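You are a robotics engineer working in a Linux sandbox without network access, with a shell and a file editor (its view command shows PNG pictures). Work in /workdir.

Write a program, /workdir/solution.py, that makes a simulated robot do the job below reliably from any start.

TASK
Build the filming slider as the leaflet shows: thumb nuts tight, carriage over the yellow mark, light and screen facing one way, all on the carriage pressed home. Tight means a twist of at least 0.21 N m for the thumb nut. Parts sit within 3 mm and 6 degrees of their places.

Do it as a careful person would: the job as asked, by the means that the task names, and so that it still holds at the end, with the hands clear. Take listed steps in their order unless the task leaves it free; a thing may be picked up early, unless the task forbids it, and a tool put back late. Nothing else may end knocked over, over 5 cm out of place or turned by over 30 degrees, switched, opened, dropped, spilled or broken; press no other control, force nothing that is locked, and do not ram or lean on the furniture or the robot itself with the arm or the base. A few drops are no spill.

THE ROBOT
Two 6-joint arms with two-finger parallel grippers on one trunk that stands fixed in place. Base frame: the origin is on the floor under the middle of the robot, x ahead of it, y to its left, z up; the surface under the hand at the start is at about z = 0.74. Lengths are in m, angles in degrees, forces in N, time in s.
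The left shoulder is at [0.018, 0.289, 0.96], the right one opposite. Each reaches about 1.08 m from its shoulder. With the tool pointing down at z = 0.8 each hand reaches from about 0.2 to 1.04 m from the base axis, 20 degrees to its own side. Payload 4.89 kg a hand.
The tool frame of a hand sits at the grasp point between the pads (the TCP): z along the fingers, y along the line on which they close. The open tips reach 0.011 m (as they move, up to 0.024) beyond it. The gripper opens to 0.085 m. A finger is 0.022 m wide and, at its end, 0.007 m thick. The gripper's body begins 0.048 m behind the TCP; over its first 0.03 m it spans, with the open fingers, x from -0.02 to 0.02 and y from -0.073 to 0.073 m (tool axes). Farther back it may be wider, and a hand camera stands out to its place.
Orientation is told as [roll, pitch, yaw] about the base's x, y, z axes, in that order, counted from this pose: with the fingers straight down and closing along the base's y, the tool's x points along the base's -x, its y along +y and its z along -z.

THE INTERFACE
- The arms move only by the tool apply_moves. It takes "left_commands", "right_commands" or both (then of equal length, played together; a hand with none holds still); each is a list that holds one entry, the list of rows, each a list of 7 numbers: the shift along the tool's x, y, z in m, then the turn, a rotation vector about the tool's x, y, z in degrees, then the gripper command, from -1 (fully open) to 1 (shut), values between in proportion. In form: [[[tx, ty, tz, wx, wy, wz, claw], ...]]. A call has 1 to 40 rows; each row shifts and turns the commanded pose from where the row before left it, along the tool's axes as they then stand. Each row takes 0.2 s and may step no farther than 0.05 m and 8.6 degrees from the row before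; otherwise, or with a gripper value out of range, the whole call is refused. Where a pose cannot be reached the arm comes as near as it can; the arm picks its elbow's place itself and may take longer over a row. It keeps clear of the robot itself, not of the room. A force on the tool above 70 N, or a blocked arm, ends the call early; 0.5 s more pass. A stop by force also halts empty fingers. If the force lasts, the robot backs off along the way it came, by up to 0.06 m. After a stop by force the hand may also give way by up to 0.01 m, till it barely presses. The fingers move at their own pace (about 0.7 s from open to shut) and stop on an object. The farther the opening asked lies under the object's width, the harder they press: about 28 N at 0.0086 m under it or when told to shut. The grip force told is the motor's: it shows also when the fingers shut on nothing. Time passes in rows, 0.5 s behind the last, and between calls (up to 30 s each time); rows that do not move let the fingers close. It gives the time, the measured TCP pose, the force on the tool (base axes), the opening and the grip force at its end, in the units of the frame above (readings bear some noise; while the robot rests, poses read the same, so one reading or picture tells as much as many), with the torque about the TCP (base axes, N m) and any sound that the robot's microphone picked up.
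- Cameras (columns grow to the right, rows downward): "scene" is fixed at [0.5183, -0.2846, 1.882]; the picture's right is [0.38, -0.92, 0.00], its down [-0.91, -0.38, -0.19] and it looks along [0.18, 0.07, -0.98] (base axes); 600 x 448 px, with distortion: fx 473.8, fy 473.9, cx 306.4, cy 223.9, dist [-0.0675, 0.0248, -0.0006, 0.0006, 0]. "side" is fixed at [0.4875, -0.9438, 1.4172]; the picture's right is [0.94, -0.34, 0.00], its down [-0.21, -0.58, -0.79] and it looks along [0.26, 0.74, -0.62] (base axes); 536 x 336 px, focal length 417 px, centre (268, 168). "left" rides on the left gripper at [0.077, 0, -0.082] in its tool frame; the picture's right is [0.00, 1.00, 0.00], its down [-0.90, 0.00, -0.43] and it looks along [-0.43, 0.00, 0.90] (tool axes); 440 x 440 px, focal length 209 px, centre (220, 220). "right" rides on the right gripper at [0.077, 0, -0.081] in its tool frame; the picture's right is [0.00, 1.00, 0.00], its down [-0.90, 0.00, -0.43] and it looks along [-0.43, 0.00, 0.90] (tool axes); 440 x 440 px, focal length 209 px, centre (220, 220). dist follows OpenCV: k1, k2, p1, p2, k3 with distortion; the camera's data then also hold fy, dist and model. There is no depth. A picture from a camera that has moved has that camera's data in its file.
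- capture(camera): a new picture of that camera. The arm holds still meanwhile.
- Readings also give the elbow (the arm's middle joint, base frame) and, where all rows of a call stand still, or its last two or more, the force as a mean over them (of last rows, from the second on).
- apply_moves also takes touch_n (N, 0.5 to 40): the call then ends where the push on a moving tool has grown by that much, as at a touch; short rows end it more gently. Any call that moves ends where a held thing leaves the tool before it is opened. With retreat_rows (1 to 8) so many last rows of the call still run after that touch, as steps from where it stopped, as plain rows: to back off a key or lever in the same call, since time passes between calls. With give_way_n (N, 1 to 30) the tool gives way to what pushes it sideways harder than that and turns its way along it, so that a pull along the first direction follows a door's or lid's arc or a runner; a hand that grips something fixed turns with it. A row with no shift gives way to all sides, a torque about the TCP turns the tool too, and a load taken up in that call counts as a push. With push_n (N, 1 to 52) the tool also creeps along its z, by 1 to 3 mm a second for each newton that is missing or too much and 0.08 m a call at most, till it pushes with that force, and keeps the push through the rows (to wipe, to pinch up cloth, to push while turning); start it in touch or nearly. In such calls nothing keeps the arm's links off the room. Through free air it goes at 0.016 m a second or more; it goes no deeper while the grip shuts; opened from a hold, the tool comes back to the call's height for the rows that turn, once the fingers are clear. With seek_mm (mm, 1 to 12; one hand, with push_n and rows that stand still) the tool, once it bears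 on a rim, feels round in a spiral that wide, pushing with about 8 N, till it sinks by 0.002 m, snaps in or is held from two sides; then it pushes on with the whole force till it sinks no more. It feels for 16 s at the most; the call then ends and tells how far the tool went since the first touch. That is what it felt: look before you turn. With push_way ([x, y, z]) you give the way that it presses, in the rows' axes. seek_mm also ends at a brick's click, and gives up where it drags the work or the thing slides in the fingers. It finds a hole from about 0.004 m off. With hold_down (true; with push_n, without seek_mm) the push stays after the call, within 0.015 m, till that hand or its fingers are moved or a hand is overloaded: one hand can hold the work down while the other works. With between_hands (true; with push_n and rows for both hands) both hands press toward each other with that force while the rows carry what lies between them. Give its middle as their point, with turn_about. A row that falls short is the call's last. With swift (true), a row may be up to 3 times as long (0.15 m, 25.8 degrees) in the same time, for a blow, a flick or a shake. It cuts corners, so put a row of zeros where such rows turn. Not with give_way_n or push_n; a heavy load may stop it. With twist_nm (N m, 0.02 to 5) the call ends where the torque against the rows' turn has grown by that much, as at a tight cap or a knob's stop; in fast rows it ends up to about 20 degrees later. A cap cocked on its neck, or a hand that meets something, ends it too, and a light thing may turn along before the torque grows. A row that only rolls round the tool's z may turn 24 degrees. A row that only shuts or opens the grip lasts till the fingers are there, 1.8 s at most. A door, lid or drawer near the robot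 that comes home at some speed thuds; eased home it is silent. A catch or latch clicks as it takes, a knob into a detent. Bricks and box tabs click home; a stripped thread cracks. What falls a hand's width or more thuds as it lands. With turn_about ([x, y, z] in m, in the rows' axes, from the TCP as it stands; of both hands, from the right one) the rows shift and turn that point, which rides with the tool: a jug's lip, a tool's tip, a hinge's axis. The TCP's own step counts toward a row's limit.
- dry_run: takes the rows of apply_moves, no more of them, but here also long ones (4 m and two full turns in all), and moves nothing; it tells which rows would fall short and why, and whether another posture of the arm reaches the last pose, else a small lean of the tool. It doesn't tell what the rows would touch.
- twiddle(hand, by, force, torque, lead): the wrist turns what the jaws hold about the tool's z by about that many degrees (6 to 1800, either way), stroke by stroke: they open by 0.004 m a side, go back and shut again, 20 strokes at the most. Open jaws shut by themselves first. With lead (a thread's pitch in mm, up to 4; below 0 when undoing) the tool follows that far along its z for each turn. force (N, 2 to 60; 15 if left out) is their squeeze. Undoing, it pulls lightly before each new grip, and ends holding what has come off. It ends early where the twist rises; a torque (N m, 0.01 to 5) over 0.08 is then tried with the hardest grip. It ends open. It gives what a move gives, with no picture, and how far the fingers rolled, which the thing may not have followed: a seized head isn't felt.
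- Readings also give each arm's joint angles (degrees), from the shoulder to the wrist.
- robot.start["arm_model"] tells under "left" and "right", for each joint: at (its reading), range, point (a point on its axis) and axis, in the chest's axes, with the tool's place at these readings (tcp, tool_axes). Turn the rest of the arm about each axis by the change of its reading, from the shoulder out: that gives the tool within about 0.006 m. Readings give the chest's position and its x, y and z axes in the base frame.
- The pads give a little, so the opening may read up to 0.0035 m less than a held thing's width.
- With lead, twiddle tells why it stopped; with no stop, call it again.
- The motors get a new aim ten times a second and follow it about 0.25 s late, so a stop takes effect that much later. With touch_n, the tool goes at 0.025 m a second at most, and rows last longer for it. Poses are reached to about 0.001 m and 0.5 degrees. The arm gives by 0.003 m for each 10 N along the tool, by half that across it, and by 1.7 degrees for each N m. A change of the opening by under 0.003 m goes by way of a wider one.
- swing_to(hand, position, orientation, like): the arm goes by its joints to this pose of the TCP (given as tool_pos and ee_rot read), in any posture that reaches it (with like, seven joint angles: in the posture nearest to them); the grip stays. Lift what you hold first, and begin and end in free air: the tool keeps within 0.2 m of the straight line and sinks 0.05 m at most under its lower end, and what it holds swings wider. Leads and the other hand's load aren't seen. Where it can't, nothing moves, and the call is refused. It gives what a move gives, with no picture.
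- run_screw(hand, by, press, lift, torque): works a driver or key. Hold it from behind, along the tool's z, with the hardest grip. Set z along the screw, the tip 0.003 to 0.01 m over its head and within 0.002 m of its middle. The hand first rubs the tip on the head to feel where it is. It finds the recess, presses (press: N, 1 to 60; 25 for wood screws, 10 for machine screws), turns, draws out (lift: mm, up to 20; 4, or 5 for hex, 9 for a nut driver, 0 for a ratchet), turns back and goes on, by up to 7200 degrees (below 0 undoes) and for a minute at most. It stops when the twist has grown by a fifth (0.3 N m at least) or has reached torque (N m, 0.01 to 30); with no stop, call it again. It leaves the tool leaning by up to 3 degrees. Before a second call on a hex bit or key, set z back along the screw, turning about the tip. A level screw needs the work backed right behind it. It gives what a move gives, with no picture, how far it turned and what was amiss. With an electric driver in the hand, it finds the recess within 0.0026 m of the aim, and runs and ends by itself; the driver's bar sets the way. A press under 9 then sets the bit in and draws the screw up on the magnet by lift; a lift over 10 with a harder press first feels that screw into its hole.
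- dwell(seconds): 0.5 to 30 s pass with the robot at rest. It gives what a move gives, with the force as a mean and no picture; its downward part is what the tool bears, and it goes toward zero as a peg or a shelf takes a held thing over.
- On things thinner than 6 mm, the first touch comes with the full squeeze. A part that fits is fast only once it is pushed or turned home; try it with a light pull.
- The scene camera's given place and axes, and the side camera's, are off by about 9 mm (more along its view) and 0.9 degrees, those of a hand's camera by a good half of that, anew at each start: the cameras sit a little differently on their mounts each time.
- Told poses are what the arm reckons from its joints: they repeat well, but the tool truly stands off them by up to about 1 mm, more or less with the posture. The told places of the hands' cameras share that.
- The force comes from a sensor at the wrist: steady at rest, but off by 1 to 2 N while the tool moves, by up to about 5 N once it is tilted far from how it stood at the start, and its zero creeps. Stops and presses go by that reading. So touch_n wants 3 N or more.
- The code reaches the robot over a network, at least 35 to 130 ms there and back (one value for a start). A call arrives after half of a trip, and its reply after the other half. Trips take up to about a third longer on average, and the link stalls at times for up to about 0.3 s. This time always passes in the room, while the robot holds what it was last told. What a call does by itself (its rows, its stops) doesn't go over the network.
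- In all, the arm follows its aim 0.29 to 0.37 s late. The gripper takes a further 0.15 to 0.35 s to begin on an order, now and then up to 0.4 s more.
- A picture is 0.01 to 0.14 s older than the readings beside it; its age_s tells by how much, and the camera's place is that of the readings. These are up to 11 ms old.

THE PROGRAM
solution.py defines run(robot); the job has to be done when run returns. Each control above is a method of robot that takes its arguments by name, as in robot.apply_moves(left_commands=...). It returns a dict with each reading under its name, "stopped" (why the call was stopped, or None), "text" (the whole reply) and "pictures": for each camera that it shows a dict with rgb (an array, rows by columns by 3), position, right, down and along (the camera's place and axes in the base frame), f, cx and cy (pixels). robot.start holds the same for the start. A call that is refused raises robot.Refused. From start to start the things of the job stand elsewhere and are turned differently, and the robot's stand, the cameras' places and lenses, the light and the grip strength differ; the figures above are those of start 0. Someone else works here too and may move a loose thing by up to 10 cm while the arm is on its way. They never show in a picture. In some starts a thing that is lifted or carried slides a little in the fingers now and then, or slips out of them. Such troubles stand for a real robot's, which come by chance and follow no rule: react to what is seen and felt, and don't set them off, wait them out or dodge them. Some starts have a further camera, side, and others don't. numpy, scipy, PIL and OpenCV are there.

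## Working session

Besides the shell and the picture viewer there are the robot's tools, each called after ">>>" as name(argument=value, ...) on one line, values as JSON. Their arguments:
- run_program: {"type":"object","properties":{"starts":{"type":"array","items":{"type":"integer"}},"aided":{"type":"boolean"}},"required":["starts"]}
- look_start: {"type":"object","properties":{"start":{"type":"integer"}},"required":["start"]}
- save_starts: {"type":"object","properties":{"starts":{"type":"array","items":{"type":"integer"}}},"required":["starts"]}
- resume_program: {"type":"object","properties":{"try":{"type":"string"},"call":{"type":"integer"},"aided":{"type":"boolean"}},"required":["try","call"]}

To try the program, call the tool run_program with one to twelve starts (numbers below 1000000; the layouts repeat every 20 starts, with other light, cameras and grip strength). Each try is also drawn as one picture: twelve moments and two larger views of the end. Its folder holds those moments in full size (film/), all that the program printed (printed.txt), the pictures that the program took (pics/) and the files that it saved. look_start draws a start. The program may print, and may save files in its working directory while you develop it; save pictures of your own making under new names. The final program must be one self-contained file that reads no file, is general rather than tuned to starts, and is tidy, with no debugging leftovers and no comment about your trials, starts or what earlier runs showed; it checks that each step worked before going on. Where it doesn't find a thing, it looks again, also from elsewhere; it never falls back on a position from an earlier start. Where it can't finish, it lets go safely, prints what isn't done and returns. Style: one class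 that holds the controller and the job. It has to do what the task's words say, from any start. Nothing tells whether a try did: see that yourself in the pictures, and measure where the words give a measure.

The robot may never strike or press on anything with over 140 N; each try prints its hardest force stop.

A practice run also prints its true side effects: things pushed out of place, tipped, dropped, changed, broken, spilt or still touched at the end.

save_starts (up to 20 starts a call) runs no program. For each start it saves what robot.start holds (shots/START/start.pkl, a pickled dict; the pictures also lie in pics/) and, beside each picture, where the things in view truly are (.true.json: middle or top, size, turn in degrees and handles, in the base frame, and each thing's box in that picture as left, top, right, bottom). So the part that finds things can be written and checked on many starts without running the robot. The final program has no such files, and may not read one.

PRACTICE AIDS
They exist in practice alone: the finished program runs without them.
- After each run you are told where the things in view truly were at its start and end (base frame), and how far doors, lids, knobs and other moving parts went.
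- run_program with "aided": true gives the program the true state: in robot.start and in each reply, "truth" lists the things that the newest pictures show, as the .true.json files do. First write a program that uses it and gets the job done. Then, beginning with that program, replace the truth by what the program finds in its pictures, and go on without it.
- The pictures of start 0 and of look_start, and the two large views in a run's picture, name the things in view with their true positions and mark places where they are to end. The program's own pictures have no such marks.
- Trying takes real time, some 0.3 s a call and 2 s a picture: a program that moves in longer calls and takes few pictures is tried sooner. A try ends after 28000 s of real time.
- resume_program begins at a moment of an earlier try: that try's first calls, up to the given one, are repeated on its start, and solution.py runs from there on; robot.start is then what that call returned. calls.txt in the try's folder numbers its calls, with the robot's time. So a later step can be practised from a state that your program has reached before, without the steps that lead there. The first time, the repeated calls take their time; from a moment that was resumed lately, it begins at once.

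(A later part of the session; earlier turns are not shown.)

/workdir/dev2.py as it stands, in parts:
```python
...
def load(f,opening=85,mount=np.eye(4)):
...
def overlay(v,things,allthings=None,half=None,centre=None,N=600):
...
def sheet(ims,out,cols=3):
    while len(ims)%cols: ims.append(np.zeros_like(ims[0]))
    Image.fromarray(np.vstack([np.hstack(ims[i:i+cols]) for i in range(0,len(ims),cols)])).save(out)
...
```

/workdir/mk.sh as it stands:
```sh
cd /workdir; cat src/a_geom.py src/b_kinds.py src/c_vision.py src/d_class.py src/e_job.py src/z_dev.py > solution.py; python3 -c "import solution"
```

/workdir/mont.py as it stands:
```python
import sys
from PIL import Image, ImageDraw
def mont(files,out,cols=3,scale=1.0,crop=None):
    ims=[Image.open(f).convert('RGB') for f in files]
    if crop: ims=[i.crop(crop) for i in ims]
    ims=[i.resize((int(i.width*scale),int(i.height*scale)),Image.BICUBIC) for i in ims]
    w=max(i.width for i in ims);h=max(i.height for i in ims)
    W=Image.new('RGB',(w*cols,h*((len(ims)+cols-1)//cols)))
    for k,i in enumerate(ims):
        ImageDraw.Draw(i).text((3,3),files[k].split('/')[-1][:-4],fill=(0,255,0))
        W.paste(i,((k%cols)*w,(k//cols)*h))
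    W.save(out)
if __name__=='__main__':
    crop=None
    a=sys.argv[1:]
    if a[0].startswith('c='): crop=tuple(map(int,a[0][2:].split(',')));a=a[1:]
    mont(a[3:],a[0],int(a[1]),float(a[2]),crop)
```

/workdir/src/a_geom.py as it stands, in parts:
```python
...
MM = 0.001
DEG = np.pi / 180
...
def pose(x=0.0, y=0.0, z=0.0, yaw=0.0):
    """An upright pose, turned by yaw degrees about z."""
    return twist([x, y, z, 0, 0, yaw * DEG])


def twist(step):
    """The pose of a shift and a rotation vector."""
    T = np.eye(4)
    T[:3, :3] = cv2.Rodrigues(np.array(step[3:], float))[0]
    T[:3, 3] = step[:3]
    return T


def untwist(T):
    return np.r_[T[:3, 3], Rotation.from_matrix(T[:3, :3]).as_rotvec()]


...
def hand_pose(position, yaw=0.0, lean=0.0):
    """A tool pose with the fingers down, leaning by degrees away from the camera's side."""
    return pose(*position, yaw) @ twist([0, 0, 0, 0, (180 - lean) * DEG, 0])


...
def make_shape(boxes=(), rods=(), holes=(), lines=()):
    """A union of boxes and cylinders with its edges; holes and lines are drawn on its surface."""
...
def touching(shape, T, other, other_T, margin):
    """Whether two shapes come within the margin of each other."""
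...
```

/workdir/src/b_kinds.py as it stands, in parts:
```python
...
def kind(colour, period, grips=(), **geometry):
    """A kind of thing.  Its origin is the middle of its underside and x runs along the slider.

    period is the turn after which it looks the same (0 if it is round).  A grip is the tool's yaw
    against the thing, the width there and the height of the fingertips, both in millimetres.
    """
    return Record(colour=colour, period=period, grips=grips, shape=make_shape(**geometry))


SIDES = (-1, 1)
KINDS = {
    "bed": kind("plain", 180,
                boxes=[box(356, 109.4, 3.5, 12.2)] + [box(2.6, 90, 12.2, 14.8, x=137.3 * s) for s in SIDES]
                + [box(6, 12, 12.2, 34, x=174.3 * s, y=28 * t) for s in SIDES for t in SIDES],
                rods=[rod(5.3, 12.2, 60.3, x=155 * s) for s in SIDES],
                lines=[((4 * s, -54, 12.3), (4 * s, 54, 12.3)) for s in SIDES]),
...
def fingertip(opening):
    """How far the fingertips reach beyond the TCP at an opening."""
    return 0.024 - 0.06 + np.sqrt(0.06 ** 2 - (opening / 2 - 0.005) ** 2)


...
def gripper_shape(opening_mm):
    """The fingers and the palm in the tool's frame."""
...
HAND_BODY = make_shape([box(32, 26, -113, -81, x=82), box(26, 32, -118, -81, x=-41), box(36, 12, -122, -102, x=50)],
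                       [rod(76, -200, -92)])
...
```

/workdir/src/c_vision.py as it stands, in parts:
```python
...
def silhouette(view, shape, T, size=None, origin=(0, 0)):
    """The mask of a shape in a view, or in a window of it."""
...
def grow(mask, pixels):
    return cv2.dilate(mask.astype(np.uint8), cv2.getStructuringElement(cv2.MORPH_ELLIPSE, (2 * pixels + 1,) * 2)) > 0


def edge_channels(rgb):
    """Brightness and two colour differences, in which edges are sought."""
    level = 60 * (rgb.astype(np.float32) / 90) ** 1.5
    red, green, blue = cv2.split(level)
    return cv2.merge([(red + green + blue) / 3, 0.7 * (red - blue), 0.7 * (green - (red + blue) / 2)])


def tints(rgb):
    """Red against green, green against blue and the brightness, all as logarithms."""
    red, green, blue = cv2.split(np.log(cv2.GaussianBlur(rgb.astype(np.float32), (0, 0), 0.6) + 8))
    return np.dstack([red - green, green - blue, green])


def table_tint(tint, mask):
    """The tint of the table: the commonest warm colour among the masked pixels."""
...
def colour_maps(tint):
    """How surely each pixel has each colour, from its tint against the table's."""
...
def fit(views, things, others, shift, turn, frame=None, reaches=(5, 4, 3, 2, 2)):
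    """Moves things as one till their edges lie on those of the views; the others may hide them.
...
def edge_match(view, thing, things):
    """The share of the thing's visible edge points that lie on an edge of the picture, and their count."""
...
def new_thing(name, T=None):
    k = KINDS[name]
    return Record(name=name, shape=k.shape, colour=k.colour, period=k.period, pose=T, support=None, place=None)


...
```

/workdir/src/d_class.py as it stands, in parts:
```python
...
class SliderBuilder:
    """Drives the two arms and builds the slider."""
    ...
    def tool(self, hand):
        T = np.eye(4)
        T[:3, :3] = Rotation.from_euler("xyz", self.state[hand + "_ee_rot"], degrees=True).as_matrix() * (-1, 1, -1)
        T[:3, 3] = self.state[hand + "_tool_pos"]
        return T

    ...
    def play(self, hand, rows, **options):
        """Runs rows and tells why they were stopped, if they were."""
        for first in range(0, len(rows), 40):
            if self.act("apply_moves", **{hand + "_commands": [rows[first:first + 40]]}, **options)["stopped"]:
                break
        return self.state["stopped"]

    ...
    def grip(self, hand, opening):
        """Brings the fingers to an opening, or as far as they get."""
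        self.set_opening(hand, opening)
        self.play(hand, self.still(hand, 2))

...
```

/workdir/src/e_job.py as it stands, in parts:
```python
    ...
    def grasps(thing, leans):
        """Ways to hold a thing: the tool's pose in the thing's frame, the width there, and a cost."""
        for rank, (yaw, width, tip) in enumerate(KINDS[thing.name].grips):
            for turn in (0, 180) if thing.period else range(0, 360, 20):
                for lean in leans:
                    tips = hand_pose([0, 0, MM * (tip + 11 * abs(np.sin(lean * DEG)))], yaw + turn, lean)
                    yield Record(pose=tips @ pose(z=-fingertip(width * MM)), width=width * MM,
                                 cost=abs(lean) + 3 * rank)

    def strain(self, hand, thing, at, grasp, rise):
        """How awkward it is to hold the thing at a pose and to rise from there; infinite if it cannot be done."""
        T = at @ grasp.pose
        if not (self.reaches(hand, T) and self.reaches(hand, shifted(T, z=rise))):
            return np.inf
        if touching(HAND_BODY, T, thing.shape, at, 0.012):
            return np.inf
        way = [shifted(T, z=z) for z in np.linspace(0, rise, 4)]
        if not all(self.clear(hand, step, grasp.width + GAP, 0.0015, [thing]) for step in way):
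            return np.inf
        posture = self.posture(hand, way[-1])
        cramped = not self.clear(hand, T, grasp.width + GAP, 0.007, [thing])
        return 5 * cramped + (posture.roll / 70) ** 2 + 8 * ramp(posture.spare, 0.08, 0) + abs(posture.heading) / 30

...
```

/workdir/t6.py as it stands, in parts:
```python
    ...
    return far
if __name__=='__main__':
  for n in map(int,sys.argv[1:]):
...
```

```bash
cd /workdir && cat > t11.py <<'EOF'
exec(open('dev3.py').read())
sh=KINDS['cradle'].shape
for lean in (0,-3,-6,-9,-12,-15):
    row=[]
    for off in (-12,-8,-4,0,4,8,12):
        T=hand_pose([off*MM,0,MM*(3+11*abs(np.sin(lean*DEG)))],0,lean)@pose(z=-fingertip(0.036))
        m=0
        while m<30 and not touching(HAND_BODY,T,sh,np.eye(4),m*MM): m+=1
        row.append(m)
    print(lean,row)
for n in (2,3):
    for f in glob.glob(f'runs/006_start{n}/pics/*_left.png')[:0]: print(f)
EOF
python3 t11.py; python3 mont.py c=0,0,536,336 v/a.png 2 1.5 runs/006_start2/film/*0*.png 2>&1 | tail -1; ls runs/006_start2/film
```

```text
0 [6, 6, 6, 6, 6, 6, 6]
-3 [9, 9, 10, 10, 11, 10, 6]
-6 [13, 14, 14, 11, 9, 5, 1]
-9 [17, 14, 10, 7, 4, 0, 0]
-12 [11, 9, 5, 2, 0, 0, 0]
-15 [7, 4, 0, 0, 0, 0, 0]
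00_0s.png
01_6s.png
02_13s.png
03_13s.png
04_19s.png
05_28s.png
06_38s.png
07_44s.png
08_51s.png
09_51s.png
10_59s.png
11_59s.png
```

```bash
cd /workdir && python3 - <<'EOF'
s=open('src/b_kinds.py').read()
s=s.replace('''    period is the turn after which it looks the same (0 if it is round).  A grip is the tool's yaw
    against the thing, the width there and the height of the fingertips, both in millimetres.
    """
    return Record(colour=colour, period=period, grips=grips, shape=make_shape(**geometry))
''','''    period is the turn after which it looks the same (0 if it is round).
    """
    return Record(colour=colour, period=period, grips=grips, shape=make_shape(**geometry))


def pinch(yaw, width, tip, aside=0, lean=0):
    """A grip: the tool's yaw and lean against the thing; in millimetres the width there, the height of
    the fingertips and their offset toward the camera."""
    return Record(yaw=yaw, width=width * MM, tip=tip * MM, aside=aside * MM, lean=lean)
''')
import re
def f(m): return m.group(1)+'['+re.sub(r'\(', 'pinch(', m.group(2))+']'
s=re.sub(r'(kind\("\w+", \d+, )\[([^\]]*)\]',f,s)
s=s.replace('"cradle": kind("plain", 180, [pinch(0, 36, 3)]','"cradle": kind("plain", 180, [pinch(0, 36, 3, 9, -8)]')
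open('src/b_kinds.py','w').write(s)
s=open('src/e_job.py').read()
a=s.index('        for rank, (yaw, width, tip)'); b=s.index('    def strain')
s=s[:a]+'''        for rank, grip in enumerate(KINDS[thing.name].grips):
            for turn in (0, 180) if thing.period else range(0, 360, 20):
                for lean in leans:
                    height = grip.tip + 0.011 * abs(np.sin((grip.lean + lean) * DEG))
                    tips = pose(yaw=grip.yaw + turn) @ hand_pose([-grip.aside, 0, height], 0, grip.lean + lean)
                    yield Record(pose=tips @ pose(z=-fingertip(grip.width)), width=grip.width,
                                 cost=abs(lean) + 3 * rank)

'''+s[b:]
open('src/e_job.py','w').write(s)
EOF
grep -n "pinch" src/b_kinds.py | head -20; sh mk.sh; python3 t10.py 2 | grep -i "cradle\|none"
```

```text
13:def pinch(yaw, width, tip, aside=0, lean=0):
26:    "saddle": kind("blue", 180, [pinch(90, 30, 6)],
30:    "rail": kind("plain", 180, [pinch(0, 15, 2.5)], rods=[rod(14.4, -169, 169, y=7.5, axis=0)]),
31:    "clamp": kind("red", 180, [pinch(90, 30, 2.5)],
34:    "nut": kind("plain", 0, [pinch(0, 27.5, 5)], rods=[rod(27.5, 0, 16.6)], holes=[rod(6.3, 0, 16.6)]),
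35:    "carriage": kind("plain", 180, [pinch(0, 20, 19.5), pinch(90, 32, 19.5)],
38:    "riser": kind("red", 180, [pinch(0, 36, 6), pinch(90, 50, 6)], boxes=[box(49.7, 36, 0, 23.5), box(31.8, 19.8, 23.5, 35)]),
39:    "cradle": kind("plain", 180, [pinch(0, 36, 3, 9, -8)],
43:    "phone": kind("plain", 360, [pinch(0, 8, 48)], boxes=[box(146, 7.8, 0, 70.4)]),
44:    "bar": kind("blue", 360, [pinch(0, 24, 2)],
47:    "light": kind("plain", 360, [pinch(0, 22, 28), pinch(90, 56, 28)], boxes=[box(31.5, 26, 0, 13), box(55.4, 21.4, 13, 52)]),
48:    "microphone": kind("plain", 0, [pinch(0, 18, 31)], rods=[rod(27.8, 0, 25.2), rod(17.9, 25.2, 55)]),
49:    "windscreen": kind("orange", 0, [pinch(0, 34, 14)], rods=[rod(33.8, 0, 39)]),
   cradle right [13.57 -8.  ] [90.57 -8.  ] 0.036000000000000004 8.4 0.0
```

>>> run_program(starts=[3])

```text
start 3: the program ran to its end; ended at 212 s after 94 calls; force stops 0; side effects: slider rail1 is still touched; picture: runs/007_start3/film.png
truly, at the start (base frame, m): slider bed middle [0.595, -0.016, 0.77], turned 85.0 degrees; rail saddle middle [0.809, 0.17, 0.75], turned 46.0 degrees; carbon rail middle [0.436, -0.064, 0.751], turned -90.0 degrees; rail clamp middle [0.38, -0.139, 0.746], turned -178.0 degrees; rail saddle middle [0.778, 0.287, 0.75], turned 149.0 degrees; carbon rail middle [0.476, -0.064, 0.751], turned -90.0 degrees; rail clamp middle [0.489, -0.341, 0.746], turned -78.0 degrees; slider carriage middle [0.493, 0.322, 0.755], turned 131.0 degrees; phone middle [0.698, -0.398, 0.779], turned -99.0 degrees; thumb nut middle [0.418, 0.166, 0.748], turned -54.0 degrees; thumb nut middle [0.477, -0.462, 0.748], turned -111.0 degrees; riser block middle [0.697, 0.225, 0.758], turned 171.0 degrees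; phone cradle middle [0.589, -0.368, 0.791], turned -86.0 degrees; top bar middle [0.719, -0.01, 0.751], turned 100.0 degrees; mini light panel middle [0.49, 0.2, 0.766], turned -177.0 degrees; microphone middle [0.392, 0.285, 0.768], turned -109.0 degrees
truly, at the end (base frame, m): slider bed middle [0.596, -0.015, 0.77], turned 85.0 degrees; rail saddle middle [0.611, 0.139, 0.763], turned 85.0 degrees; carbon rail middle [0.436, -0.064, 0.751], turned -90.0 degrees; rail clamp middle [0.38, -0.139, 0.746], turned -178.0 degrees; rail saddle middle [0.582, -0.168, 0.763], turned 85.0 degrees; carbon rail middle [0.475, -0.064, 0.751], turned -90.0 degrees; rail clamp middle [0.489, -0.341, 0.746], turned -78.0 degrees; slider carriage middle [0.493, 0.322, 0.755], turned 131.0 degrees; phone middle [0.698, -0.398, 0.779], turned -99.0 degrees; thumb nut middle [0.418, 0.166, 0.748], turned -54.0 degrees; thumb nut middle [0.477, -0.462, 0.748], turned -111.0 degrees; riser block middle [0.697, 0.225, 0.758], turned 171.0 degrees; phone cradle middle [0.589, -0.368, 0.791], turned -86.0 degrees; top bar middle [0.719, -0.01, 0.751], turned 100.0 degrees; mini light panel middle [0.49, 0.2, 0.766], turned -177.0 degrees; microphone middle [0.392, 0.285, 0.768], turned -109.0 degrees
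Traceback (most recent call last):
  File "solution.py", line 1188, in run
    b.build()
    ~~~~~~~^^
  File "solution.py", line 1121, in build
    self.pick(plan.hand, plan.thing, plan.grasp)
    ~~~~~~~~~^^^^^^^^^^^^^^^^^^^^^^^^^^^^^^^^^^^
  File "solution.py", line 1018, in pick
    self.sight(hand, thing)
    ~~~~~~~~~~^^^^^^^^^^^^^
  File "solution.py", line 985, in sight
    raise Trouble("the %s is not where it was" % thing.name)
<run_path>.Trouble: the rail is not where it was

built 2 calls 94 cpu 40
```

```bash
cd /workdir && sed -n '/STEP/,$p' runs/007_start3/log.txt | cut -c1-330 | head -120; head -c 2500 runs/007_start3/texts.txt
```

```text
STEP saddle left (57.95 -6.081e-13) 7.213
   #31 94.5 apply r 22  (0.4174 -0.6595 1.039) F (-0.2 -0.4 -0.2) T (0.06 -0.03 0.02) w 0.0852 0  
   #32 99.5 apply l 21  (0.7785 0.2881 0.8565) F (0.6 0 0.1) T (0.01 0.1 -0.01) w 0.0852 0  
   #33 look left
sight saddle 0.5116
   #34 101.8 apply l 7  (0.7779 0.2874 0.7952) F (0.9 0.5 0.8) T (-0.08 0.14 0.01) w 0.0408 0.1  
   #35 look left
sight saddle 0.4571
   #36 103.0 apply l 1  (0.7775 0.2872 0.79) F (0.5 0.4 0.3) T (-0.05 0.08 0) w 0.0408 0  
   #37 104.7 apply l 5 {'touch_n': 7} (0.778 0.2888 0.7688) F (0.9 0.2 0.6) T (-0.03 0.14 0.01) w 0.0408 0  
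   #38 105.6 apply l 1  (0.778 0.287 0.7685) F (0.6 0.4 0.6) T (-0.06 0.1 0) w 0.0408 0  
   #39 107.2 apply l 2  (0.7782 0.2872 0.7697) F (1.2 0.1 2.9) T (-0.07 0.12 -0.01) w 0.03 38.1  
   #40 look left
sight saddle 0.4356
grasped 0.03 [-0.43 0.08 -0.00 | 0.00 0.00 0.03] [-0.06 -0.29 -0.53 | 0.10 0.30 -0.16]
   #41 109.2 apply l 5  (0.7777 0.2876 0.8037) F (0.9 0.6 -1.2) T (-0.08 0.15 -0.03) w 0.03 38.2  
   #42 113.5 apply l 18  (0.5798 -0.1713 0.8592) F (0.7 0.6 -0.9) T (-0.1 0.12 0) w 0.03 37.9  
   #43 115.3 apply l 5  (0.5806 -0.1711 0.8482) F (0.5 0.2 0) T (-0.02 0.08 0.01) w 0.03 37.3  
   #44 look left
hold [0.08 -0.23 -0.67 | 0.51 0.02 0.05] (0.7147 264)
bed [-1.22 0.40 -0.09 | -0.02 0.01 0.01]
hover [-0.69 0.32 65.76 | 0.29 -0.17 -0.10]
   #45 117.0 apply l 4  (0.5809 -0.1702 0.839) F (0.6 0.1 -0.6) T (-0.02 0.09 0.01) w 0.03 38.2  
   #46 look left
hold [-0.22 -0.08 -0.31 | 0.02 -0.02 0.02] (0.717 263)
bed [0.01 -0.24 -0.18 | -0.02 0.00 -0.08]
hover [-0.09 -0.65 56.32 | -0.09 -0.00 -0.00]
   #47 118.3 apply l 2  (0.581 -0.1701 0.8351) F (1.2 0 -0.6) T (0.01 0.19 0.01) w 0.03 38.1  
near [0.02 -0.69 52.42 | 0.01 -0.00 -0.00]
   #48 119.3 apply l 1  (0.5795 -0.1703 0.8337) F (1 -0.1 -0.4) T (0.01 0.16 0.01) w 0.03 38  
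near [-0.31 0.73 51.02 | -0.09 -0.00 -0.00]
   #49 120.2 apply l 1  (0.5803 -0.1694 0.8321) F (1.1 0 -0.8) T (0.01 0.18 0.01) w 0.03 38.2  
near [0.65 0.07 49.42 | 0.01 -0.00 -0.00]
   #50 126.3 apply l 26 {'touch_n': 5} (0.5812 -0.1697 0.783) F (0.6 0 1.1) T (-0.01 0.12 0.01) w 0.03 37.9 stopped in row 26 (left hand): the force on the tool changed by as much as was asked; the commanded pose now lies on the row's line, as far along as the tool got 
down stopped in row 26 (left hand): the force on the tool changed by as much as was asked; the commanded pose now lies on the row's line, as far along as the tool got [0.43 -0.71 0.31 | 0.31 -0.00 -0.00]
   #51 129.1 apply l 10 {'push_n': 25} (0.5813 -0.1698 0.7827) F (-5.1 5.8 24.7) T (0.1 0.24 -0.02) w 0.03 37.8  
pressed [0.29 -0.87 0.01 | 0.21 0.10 -0.00]
   #52 look left
   #53 131.6 apply l 2  (0.5813 -0.1698 0.7827) F (0.4 -0.2 0.4) T (0.02 0.06 0.02) w 0.0412 0.1  
   #54 133.1 apply l 4  (0.5812 -0.1697 0.8019) F (0.7 0.4 -0.1) T (-0.06 0.11 0) w 0.0412 0  
   #55 134.6 apply l 4  (0.5813 -0.1698 0.8421) F (0.8 0 0.6) T (0.01 0.12 0) w 0.0848 0.1  
   #56 look left
bed [-0.41 0.27 -0.36 | -0.01 0.02 0.01]
placed saddle [0.06 -0.25 -0.49 | 0.04 -0.02 0.00] (0.7988 252)
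STEP saddle left (-43.53 12) 18.02
   #57 138.7 apply l 15  (0.8054 0.1733 0.8543) F (0.5 -0.2 -0.2) T (0.04 0.11 0) w 0.0848 0  
   #58 look left
sight saddle 0.5057
   #59 140.8 apply l 6  (0.805 0.1738 0.7949) F (0.5 0 0.5) T (0.01 0.12 -0.01) w 0.0408 0  
   #60 look left
sight saddle 0.4699
   #61 141.9 apply l 1  (0.8053 0.1742 0.7896) F (0.7 0.1 0.3) T (0 0.14 -0.02) w 0.0408 0  
   #62 143.4 apply l 4 {'touch_n': 7} (0.8053 0.1742 0.7706) F (0.8 0.5 0.5) T (-0.04 0.15 -0.01) w 0.0408 0  
   #63 144.3 apply l 1  (0.8052 0.1741 0.7706) F (0.6 0.4 0.8) T (-0.04 0.14 -0.02) w 0.0408 0  
   #64 146.1 apply l 2  (0.8045 0.1749 0.7708) F (0.6 -0.2 1) T (0.02 0.15 0) w 0.03 38.1  
   #65 look left
sight saddle 0.4498
grasped 0.03 [-0.54 0.16 0.00 | 0.00 0.00 -0.01] [-0.46 -0.70 0.14 | 0.10 -0.20 -0.22]
   #66 148.0 apply l 5  (0.8047 0.1742 0.8057) F (0.9 0 -1.4) T (0.02 0.17 -0.01) w 0.03 37.4  
   #67 152.0 apply l 16  (0.604 0.1397 0.8612) F (0.8 0.4 -0.7) T (-0.03 0.17 -0.01) w 0.03 37.2  
   #68 153.7 apply l 5  (0.6038 0.1402 0.8488) F (0.7 0.2 -0.3) T (0.01 0.16 0.01) w 0.03 37.7  
   #69 look left
hold [-0.04 -0.13 -0.16 | -0.77 -0.02 -0.15] (0.3906 261)
bed [1.42 -0.55 0.54 | -0.02 0.00 -0.02]
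hover [1.65 -0.91 65.10 | -0.79 -0.11 0.01]
   #70 155.4 apply l 4  (0.6027 0.1387 0.8398) F (0.5 0.1 -0.1) T (0.02 0.16 0.01) w 0.03 37.7  
   #71 look left
hold [0.21 -0.16 -0.15 | -0.21 0.00 -0.06] (0.4036 260)
bed [0.13 -0.16 0.39 | -0.02 -0.00 0.03]
hover [0.12 -0.18 56.08 | -0.70 0.38 -0.08]
   #72 156.8 apply l 2  (0.6031 0.1387 0.8374) F (0.5 0 -0.3) T (0.03 0.13 0.02) w 0.03 38.3  
near [0.42 -0.14 53.60 | 0.10 -0.11 -0.08]
   #73 157.9 apply l 2  (0.6024 0.1379 0.8343) F (1.5 0 0) T (0.01 0.16 0.01) w 0.03 37.9  
near [-0.44 0.48 50.50 | 0.10 -0.11 -0.08]
   #74 158.8 apply l 1  (0.6032 0.1383 0.8333) F (1 0 -0.3) T (0.03 0.21 0.01) w 0.03 38.3  
near [0.03 -0.28 49.50 | 0.10 -0.11 -0.08]
   #75 164.6 apply l 26 {'touch_n': 5} (0.6033 0.1383 0.7896) F (0.5 0 1.1) T (0.03 0.07 0) w 0.03 37.4 stopped in row 25 (left hand): the force on the tool changed by as much as was asked; the commanded pose now lies on the row's line, as far along as the tool got 
down stopped in row 25 (left hand): the force on the tool changed by as much as was asked; the commanded pose now lies on the row's line, as far along as the tool got [0.04 -0.45 5.81 | -0.00 -0.11 -0.08]
   #76 181.9 apply l 5 {'push_n': 15, 'seek_mm': 3} (0.6057 0.1395 0.7871) F (-2 0.7 9.8) T (0.15 0.32 0.07) w 0.03 38.4  
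seek [1.40 -3.06 3.36 | -0.60 -0.11 -0.58]
   #77 184.6 apply l 10 {'push_n': 25} (0.6056 0.1395 0.7869) F (-5.5 3 23.8) T (0.07 0.14 0.01) w 0.03 37.6  
pressed [1.34 -3.28 3.23 | -1.20 -0.01 -0.60]
   #78 look left
   #79 186.9 apply l 2  (0.6055 0.1395 0.7869) F (0.3 0.1 0.8) T (0.01 0.1 -0.01) w 0.0412 0  
   #80 188.4 apply l 4  (0.6058 0.1395 0.808) F (0.5 0 -0.2) T (0.02 0.09 0) w 0.0412 0  
   #81 190.0 apply l 4  (0.6064 0.1401 0.8485) F (0.6 0 -0.3) T (0.02 0.11 0) w 0.0852 0  
   #82 look left
bed [-1.11 1.07 0.20 | 0.00 0.01 -0.21]
placed saddle [-0.03 -1.08 -0.55 | 0.19 0.20 -0.03] (0.8126 266)
STEP rail right (89.71 4.368e-13) 8.253
   #83 195.8 apply l 22  (0.4203 0.66 1.041) F (0.9 -0.3 0.4) T (0.06 0.13 0) w 0.0852 0.1  
   #84 200.7 apply r 21  (0.4498 -0.0635 0.9305) F (-0.1 -0.6 0.1) T (0.07 -0.02 0.01) w 0.0852 0  
   #85 look right
sight rail 0.6232
   #86 204.9 apply r 16  (0.4762 -0.0656 0.8542) F (0 0.2 -0.6) T (-0.04 -0.01 0) w 0.0852 0  
   #87 look right
sight rail 0.5147
   #88 207.0 apply r 6  (0.4749 -0.0665 0.7948) F (-0.3 -0.5 -0.1) T (0.05 -0.06 0) w 0.026 0.1  
   #89 look right
sight rail 0.4585
   #90 208.1 apply r 1  (0.4751 -0.066 0.7898) F (-0.4 -0.4 0.1) T (0.04 -0.07 0.01) w 0.026 0  
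   #91 209.7 apply r 4 {'touch_n': 7} (0.4761 -0.0664 0.7707) F (-0.2 0.1 -0.2) T (-0.02 -0.03 0) w 0.026 0.1  
   #92 210.6 apply r 1  (0.4753 -0.0658 0.7706) F (0.1 -0.1 -0.5) T (0.01 0.01 0) w 0.026 0.1  
   #93 212.1 apply r 2  (0.4753 -0.0658 0.7706) F (0.1 0 -0.4) T (-0.01 -0.01 0) w 0.0148 37.6  
   #94 look right
sight rail 0
Traceback (most recent call last):
  File "solution.py", line 1188, in run
    b.build()
    ~~~~~~~^^
  File "solution.py", line 1121, in build
    self.pick(plan.hand, plan.thing, plan.grasp)
    ~~~~~~~~~^^^^^^^^^^^^^^^^^^^^^^^^^^^^^^^^^^^
  File "solution.py", line 1018, in pick
    self.sight(hand, thing)
    ~~~~~~~~~~^^^^^^^^^^^^^
  File "solution.py", line 985, in sight
    raise Trouble("the %s is not where it was" % thing.name)
<run_path>.Trouble: the rail is not where it was

#37 {'stopped': None, 'clock': 104.7, "left joints allow a turn about the tool's z of": [230.0, -110.0]}
clock: 104.7
left_tool_pos: [0.778, 0.2888, 0.7688]
left_ee_rot: [-0.1, 0.0, 58.6]
left_contact_force: [0.9, 0.2, 0.6]
left_torque: [-0.03, 0.14, 0.01]
left_grip_width: 0.0408
left_finger_force: 0.0
left_joint angles: [-0.2, 46.5, 0.0, 81.5, 128.1, 90.0, 58.4]
left_elbow: [0.3689, 0.414, 1.2519]
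right_tool_pos: [0.4175, -0.6594, 1.0387]
right_ee_rot: [-0.1, -0.3, 0.0]
right_contact_force: [0.0, -0.2, -0.1]
right_torque: [0.02, -0.01, 0.0]
right_grip_width: 0.0852
right_finger_force: 0.0
right_joint angles: [-52.1, -9.7, 0.0, 114.3, 104.8, 89.8, -52.1]
right_elbow: [0.0211, -0.3591, 1.3791]
left joints allow a turn about the tool's z of: [230.0, -110.0]
chest position: [0.0, -0.0001, 0.96]
chest axes: [[1.0, 0.0, 0.0], [0.0, 1.0, 0.0], [0.0, 0.0, 1.0]]
#50 {'stopped': "stopped in row 26 (left hand): the force on the tool changed by as much as was asked; the commanded pose now lies on the row's line, as far along as the tool got", 'clock': 126.3, "left joints allow a turn about the tool's z of": [210.0, -140.0], 'stopped in row 26 (left hand)': "the force on the tool changed by as much as was asked; the commanded pose now lies on the row's line, as far along as the tool got"}
clock: 126.3
left_tool_pos: [0.5812, -0.1697, 0.783]
left_ee_rot: [0.3, -0.3, -5.0]
left_contact_force: [0.6, 0.0, 1.1]
left_torque: [-0.01, 0.12, 0.01]
left_grip_width: 0.03
left_finger_force: 37.9
left_joint angles: [38.8, 52.2, 0.0, 67.8, 120.0, 90.4, 33.9]
left_elbow: [0.3171, 0.204, 1.2211]
right_tool_pos: [0.4175, -0.6594, 1.0387]
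right_ee_rot: [-0.1, -0.3, 0.0]
right_contact_force: [0.2, -0.6, -0.6]
right_torque: [0.09, 0.03, -0.01]
right_grip_width: 0.0852
right_finger_force: 0.1
right_joint angles: [-52.1, -9.7, 0.0, 114.3, 104.8, 89.8, -52.1]
right_elbow: [0.0211, -0.3591, 1.3791]
left joints allow a turn about the tool's z of: [210.0, -140.0]
chest position: [0.0, -0.0001, 0.96]
chest axes: [[1.0, 0.0, 0.0], [0.0, 1.0, 0.0], [0.0, 0.0, 1.0]]
stopped in row 26 (left hand): the force on the tool changed by as much as was asked; the commanded pose now lies on the row's line, as far along as the tool got
#51 {'stopped': None, 'clock': 129.1, "left joints allow a turn about the tool's z of": [210.0, -140.0]}
clock: 129.1
left_tool_pos: [0.5813, -0.1698, 0.7827]
left_ee_rot: [0.2, -0.4, -5.0]
left_contact_force: [-5.1, 5.8, 24.7]
left_mean force: [-4.23, 4.86, 21.07]
left_torque
```

```bash
cd /workdir && cat > rec.py <<'EOF'
exec(open('/workdir/dev3.py').read())
import os
np.set_printoptions(suppress=True,precision=2,linewidth=170)
def record(run):
    d=glob.glob(f'/workdir/runs/{run}*')[0]
    R=pickle.load(open(d+'/record.pkl','rb'))
    files=sorted(f for f in glob.glob(d+'/pics/*.png') if not os.path.basename(f).startswith('000_'))
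    files.sort(key=lambda f:int(os.path.basename(f).split('_')[0]))
    files=[f for f in files if 'left' in f or 'right' in f]
    assert len(files)==len(R['views']),(len(files),len(R['views']))
    R['by']={r['n']:dict(r,file=f) for r,f in zip(R['views'],files)}
    return R
_tint={}
def getview(R,n):
    r=R['by'][n]; rgb=np.array(Image.open(r['file']).convert('RGB'))
    v=Record(name='#%d %s'%(n,r['held'] or ''),hand=r['hand'],told=r['told'],camera=r['told']@R['mounts'][r['hand']],rgb=rgb,channels=edge_channels(rgb),f=r['f'],centre=r['centre'],tool=r['tool'],gripper=gripper_shape(round(r['opening']/MM)),opening=r['opening'],held=r['held'])
    v.open=~grow(silhouette(v,v.gripper,v.tool),6)
    t=tints(rgb); tt=table_tint(t,v.open)
    if tt is not None: _tint[v.hand]=tt
    v.colours=colour_maps(t-_tint[v.hand])
    things=[new_thing(name,T) for name,T in r['things']]
    return v,things
if __name__=='__main__':
    a=sys.argv[1:]
    opt=dict(x.split('=') for x in a if '=' in x); a=[x for x in a if '=' not in x]
    R=record(a[0]); ims=[]
    half=float(opt.get('half',220)); N=int(opt.get('N',560)); c=np.array(eval(opt.get('c','220,220')))
    for n in a[1:]:
        v,things=getview(R,int(n))
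        show=[t for t in things if t.name not in ('leaflet','prop')]
        if 'raw' in opt: show=[new_thing('nut',pose(z=9))]
        ims.append(overlay(v,show,things,half=half,centre=c,N=N))
    sheet(ims,'/workdir/v/r.png',int(opt.get('cols',3)))
EOF
python3 rec.py 007_start3 40 44 46 65 69 71 78 89 94 half=160 c=220,230
```

```text
(no output)
```

View /workdir/v/r.png

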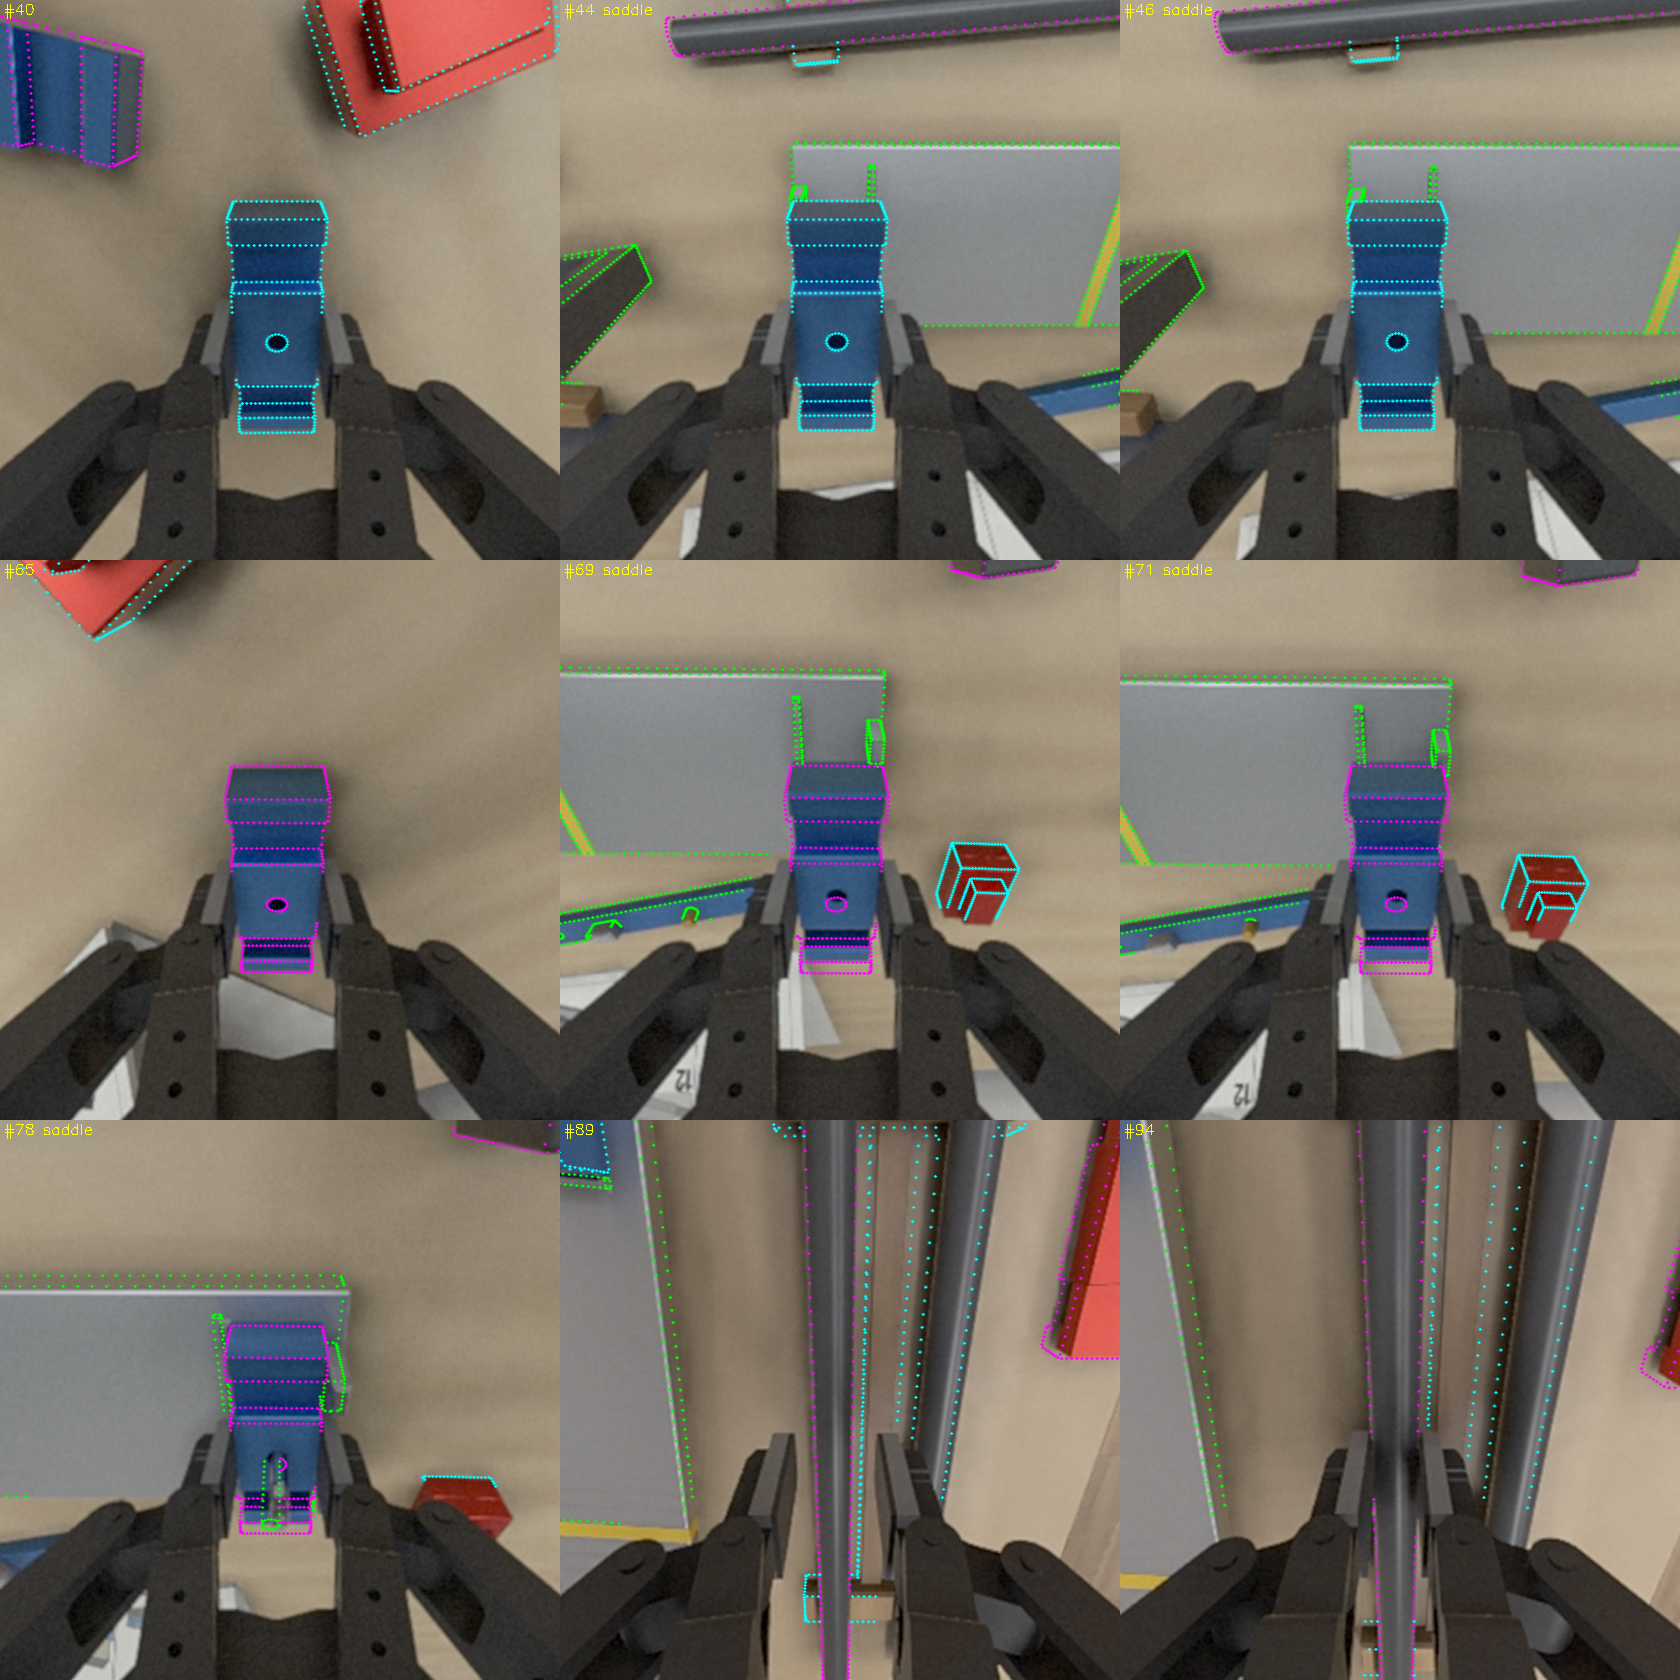

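```bash
cd /workdir && cat > t12.py <<'EOF'
__name__='x'
exec(open('rec.py').read())
R=record('007_start3')
for n0,ns in ((40,(40,44,46,52)),(65,(65,69,71,78))):
    v0,th0=getview(R,n0)
    k=min(range(len(th0)),key=lambda k:norm(th0[k].pose[:3,3]-v0.tool[:3,3]))
    seat=inv(v0.tool)@th0[k].pose
    for n in ns:
        v,th=getview(R,n); t=th[k]
        res=[]
        pads=v.tool@pose(z=0.018)
        t0=time.time()
        for z in (0,3,6):
            for r in (-8,-4,0,4,8):
                t.pose=pads@twist([0,0,z*MM,0,r*DEG,0])@inv(pads)@v.tool@seat
                fit([v],[t],[t],(3,0.5,3),(0.5,4,0.5),pads,(5,4,3,2,2,2))
                d=untwist(inv(pads)@t.pose@inv(v.tool@seat)@pads)
                res.append((round(edge_match(v,t,[t])[0],3),d[:3]*1000,d[3:]/DEG))
        res.sort(key=lambda r:-r[0]); print(n,res[0],res[3],time.time()-t0)
EOF
python3 t12.py
```

```text
40 (0.763, array([-0.39,  0.02,  1.2 ]), array([ 0.05, -0.21, -0.01])) (0.753, array([-0.38,  0.03,  1.08]), array([ 0.04,  0.75, -0.02])) 0.25185060501098633
44 (0.771, array([-0.66,  0.1 ,  1.58]), array([ 0.04, -0.37, -0.05])) (0.755, array([-0.6,  0.1,  1.1]), array([ 0.04, -1.14, -0.06])) 0.2623467445373535
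46 (0.79, array([-0.53, -0.18,  1.39]), array([-0.01, -0.03, -0.06])) (0.774, array([-0.53, -0.17,  1.25]), array([-0.01, -1.  , -0.08])) 0.2591109275817871
52 (0.735, array([-0.07, -0.11,  0.93]), array([ 0.02,  0.02, -0.08])) (0.7, array([-0.14, -0.09,  0.61]), array([ 0.05, -0.69, -0.1 ])) 0.26628565788269043
65 (0.745, array([-1.17, -0.08,  1.56]), array([ 0.02, -1.36, -0.21])) (0.616, array([-0.38, -0.01,  0.55]), array([ 0.07,  2.11, -0.05])) 0.2544684410095215
69 (0.759, array([0.33, 0.16, 5.17]), array([ 0.05, -0.14, -0.02])) (0.64, array([-0.04,  0.15,  4.57]), array([ 0.03,  1.87, -0.03])) 0.2640502452850342
71 (0.768, array([0.39, 0.4 , 5.46]), array([ 0.03,  0.21, -0.03])) (0.642, array([-0.02,  0.39,  4.66]), array([-0.01,  1.87, -0.06])) 0.2491750717163086
78 (0.644, array([0.85, 0.5 , 3.26]), array([-0.04,  2.33, -0.12])) (0.609, array([0.63, 0.44, 4.6 ]), array([-0.08,  0.11, -0.2 ])) 0.26164984703063965
```

```bash
cd /workdir && cat > src/z_exp.py <<'EOF'

def run(robot):
    b=SliderBuilder(robot); h='left'
    C=[b.tool(h)]
    def go(rows,tag,**o):
        for r in rows: C[0]=C[0]@twist(np.r_[r[:3],np.array(r[3:6])*DEG])
        b.play(h,[list(map(float,r))+[-1.0] for r in rows],**o)
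        e=b.tool(h)[:3,3]-C[0][:3,3]; a=untwist(b.tool(h)@inv(C[0]))[3:]/DEG
        f.write('%s %.1f %.1f %.1f | %.1f %.1f %.1f\n'%(tag,*e*1000,*a))
    f=open('log.txt','w')
    def w(x,y,z): return np.r_[np.array([x,y,z])*MM@C[0][:3,:3],0,0,0]
    go([w(12,-20,-15)]*10,'long')
    for rep in range(3):
        for k in range(3): go([w(0,0,0)]*2,'zero')
        for k in range(8): go([w(0,0.3,0)],'y+.3')
        for k in range(8): go([w(0.3,0,0)],'x+.3')
        for k in range(6): go([w(0,0,-1)]*3,'down3')
        for k in range(4):
            go([w(*np.random.uniform(-8,8,3))]*2,'rand')
            amp=[2,-1.6,1.25,-1,0.75,-0.55,0.4,-0.25,0]; prev=0; rows=[]
            for a in amp: rows+=[w(a-prev,a-prev,0),w(0,0,0)]; prev=a
            go(rows,'dither')
        for k in range(4):
            go([w(*np.random.uniform(-8,8,3))]*2,'rand')
            t=np.arange(21); r=2.5*(1-t/20); p=np.c_[r*np.cos(t*0.9),r*np.sin(t*0.9)]; p=np.vstack([[0,0],p])
            go([w(*d,0) for d in np.diff(p,axis=0)],'spiral')
        go([w(15,10,6)]*3,'long')
    f.close()
EOF
cat src/a_geom.py src/b_kinds.py src/c_vision.py src/d_class.py src/z_exp.py > solution.py
```

```text
(no output)
```

>>> run_program(starts=[3])

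```text
start 3: the program ran to its end; ended at 223 s after 127 calls; force stops 0; side effects: none; picture: runs/008_start3/film.png
truly, at the start (base frame, m): slider bed middle [0.595, -0.016, 0.77], turned 85.0 degrees; rail saddle middle [0.809, 0.17, 0.75], turned 46.0 degrees; carbon rail middle [0.436, -0.064, 0.751], turned -90.0 degrees; rail clamp middle [0.38, -0.139, 0.746], turned -178.0 degrees; rail saddle middle [0.778, 0.287, 0.75], turned 149.0 degrees; carbon rail middle [0.476, -0.064, 0.751], turned -90.0 degrees; rail clamp middle [0.489, -0.341, 0.746], turned -78.0 degrees; slider carriage middle [0.493, 0.322, 0.755], turned 131.0 degrees; phone middle [0.698, -0.398, 0.779], turned -99.0 degrees; thumb nut middle [0.418, 0.166, 0.748], turned -54.0 degrees; thumb nut middle [0.477, -0.462, 0.748], turned -111.0 degrees; riser block middle [0.697, 0.225, 0.758], turned 171.0 degrees; phone cradle middle [0.589, -0.368, 0.791], turned -86.0 degrees; top bar middle [0.719, -0.01, 0.751], turned 100.0 degrees; mini light panel middle [0.49, 0.2, 0.766], turned -177.0 degrees; microphone middle [0.392, 0.285, 0.768], turned -109.0 degrees
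truly, at the end (base frame, m): slider bed middle [0.595, -0.016, 0.77], turned 85.0 degrees; rail saddle middle [0.809, 0.17, 0.75], turned 46.0 degrees; carbon rail middle [0.436, -0.064, 0.751], turned -90.0 degrees; rail clamp middle [0.38, -0.139, 0.746], turned -178.0 degrees; rail saddle middle [0.778, 0.287, 0.75], turned 149.0 degrees; carbon rail middle [0.476, -0.064, 0.751], turned -90.0 degrees; rail clamp middle [0.489, -0.341, 0.746], turned -78.0 degrees; slider carriage middle [0.493, 0.322, 0.755], turned 131.0 degrees; phone middle [0.698, -0.398, 0.779], turned -99.0 degrees; thumb nut middle [0.418, 0.166, 0.748], turned -54.0 degrees; thumb nut middle [0.477, -0.462, 0.748], turned -111.0 degrees; riser block middle [0.697, 0.225, 0.758], turned 171.0 degrees; phone cradle middle [0.589, -0.368, 0.791], turned -86.0 degrees; top bar middle [0.719, -0.01, 0.751], turned 100.0 degrees; mini light panel middle [0.49, 0.2, 0.766], turned -177.0 degrees; microphone middle [0.392, 0.285, 0.768], turned -109.0 degrees
```

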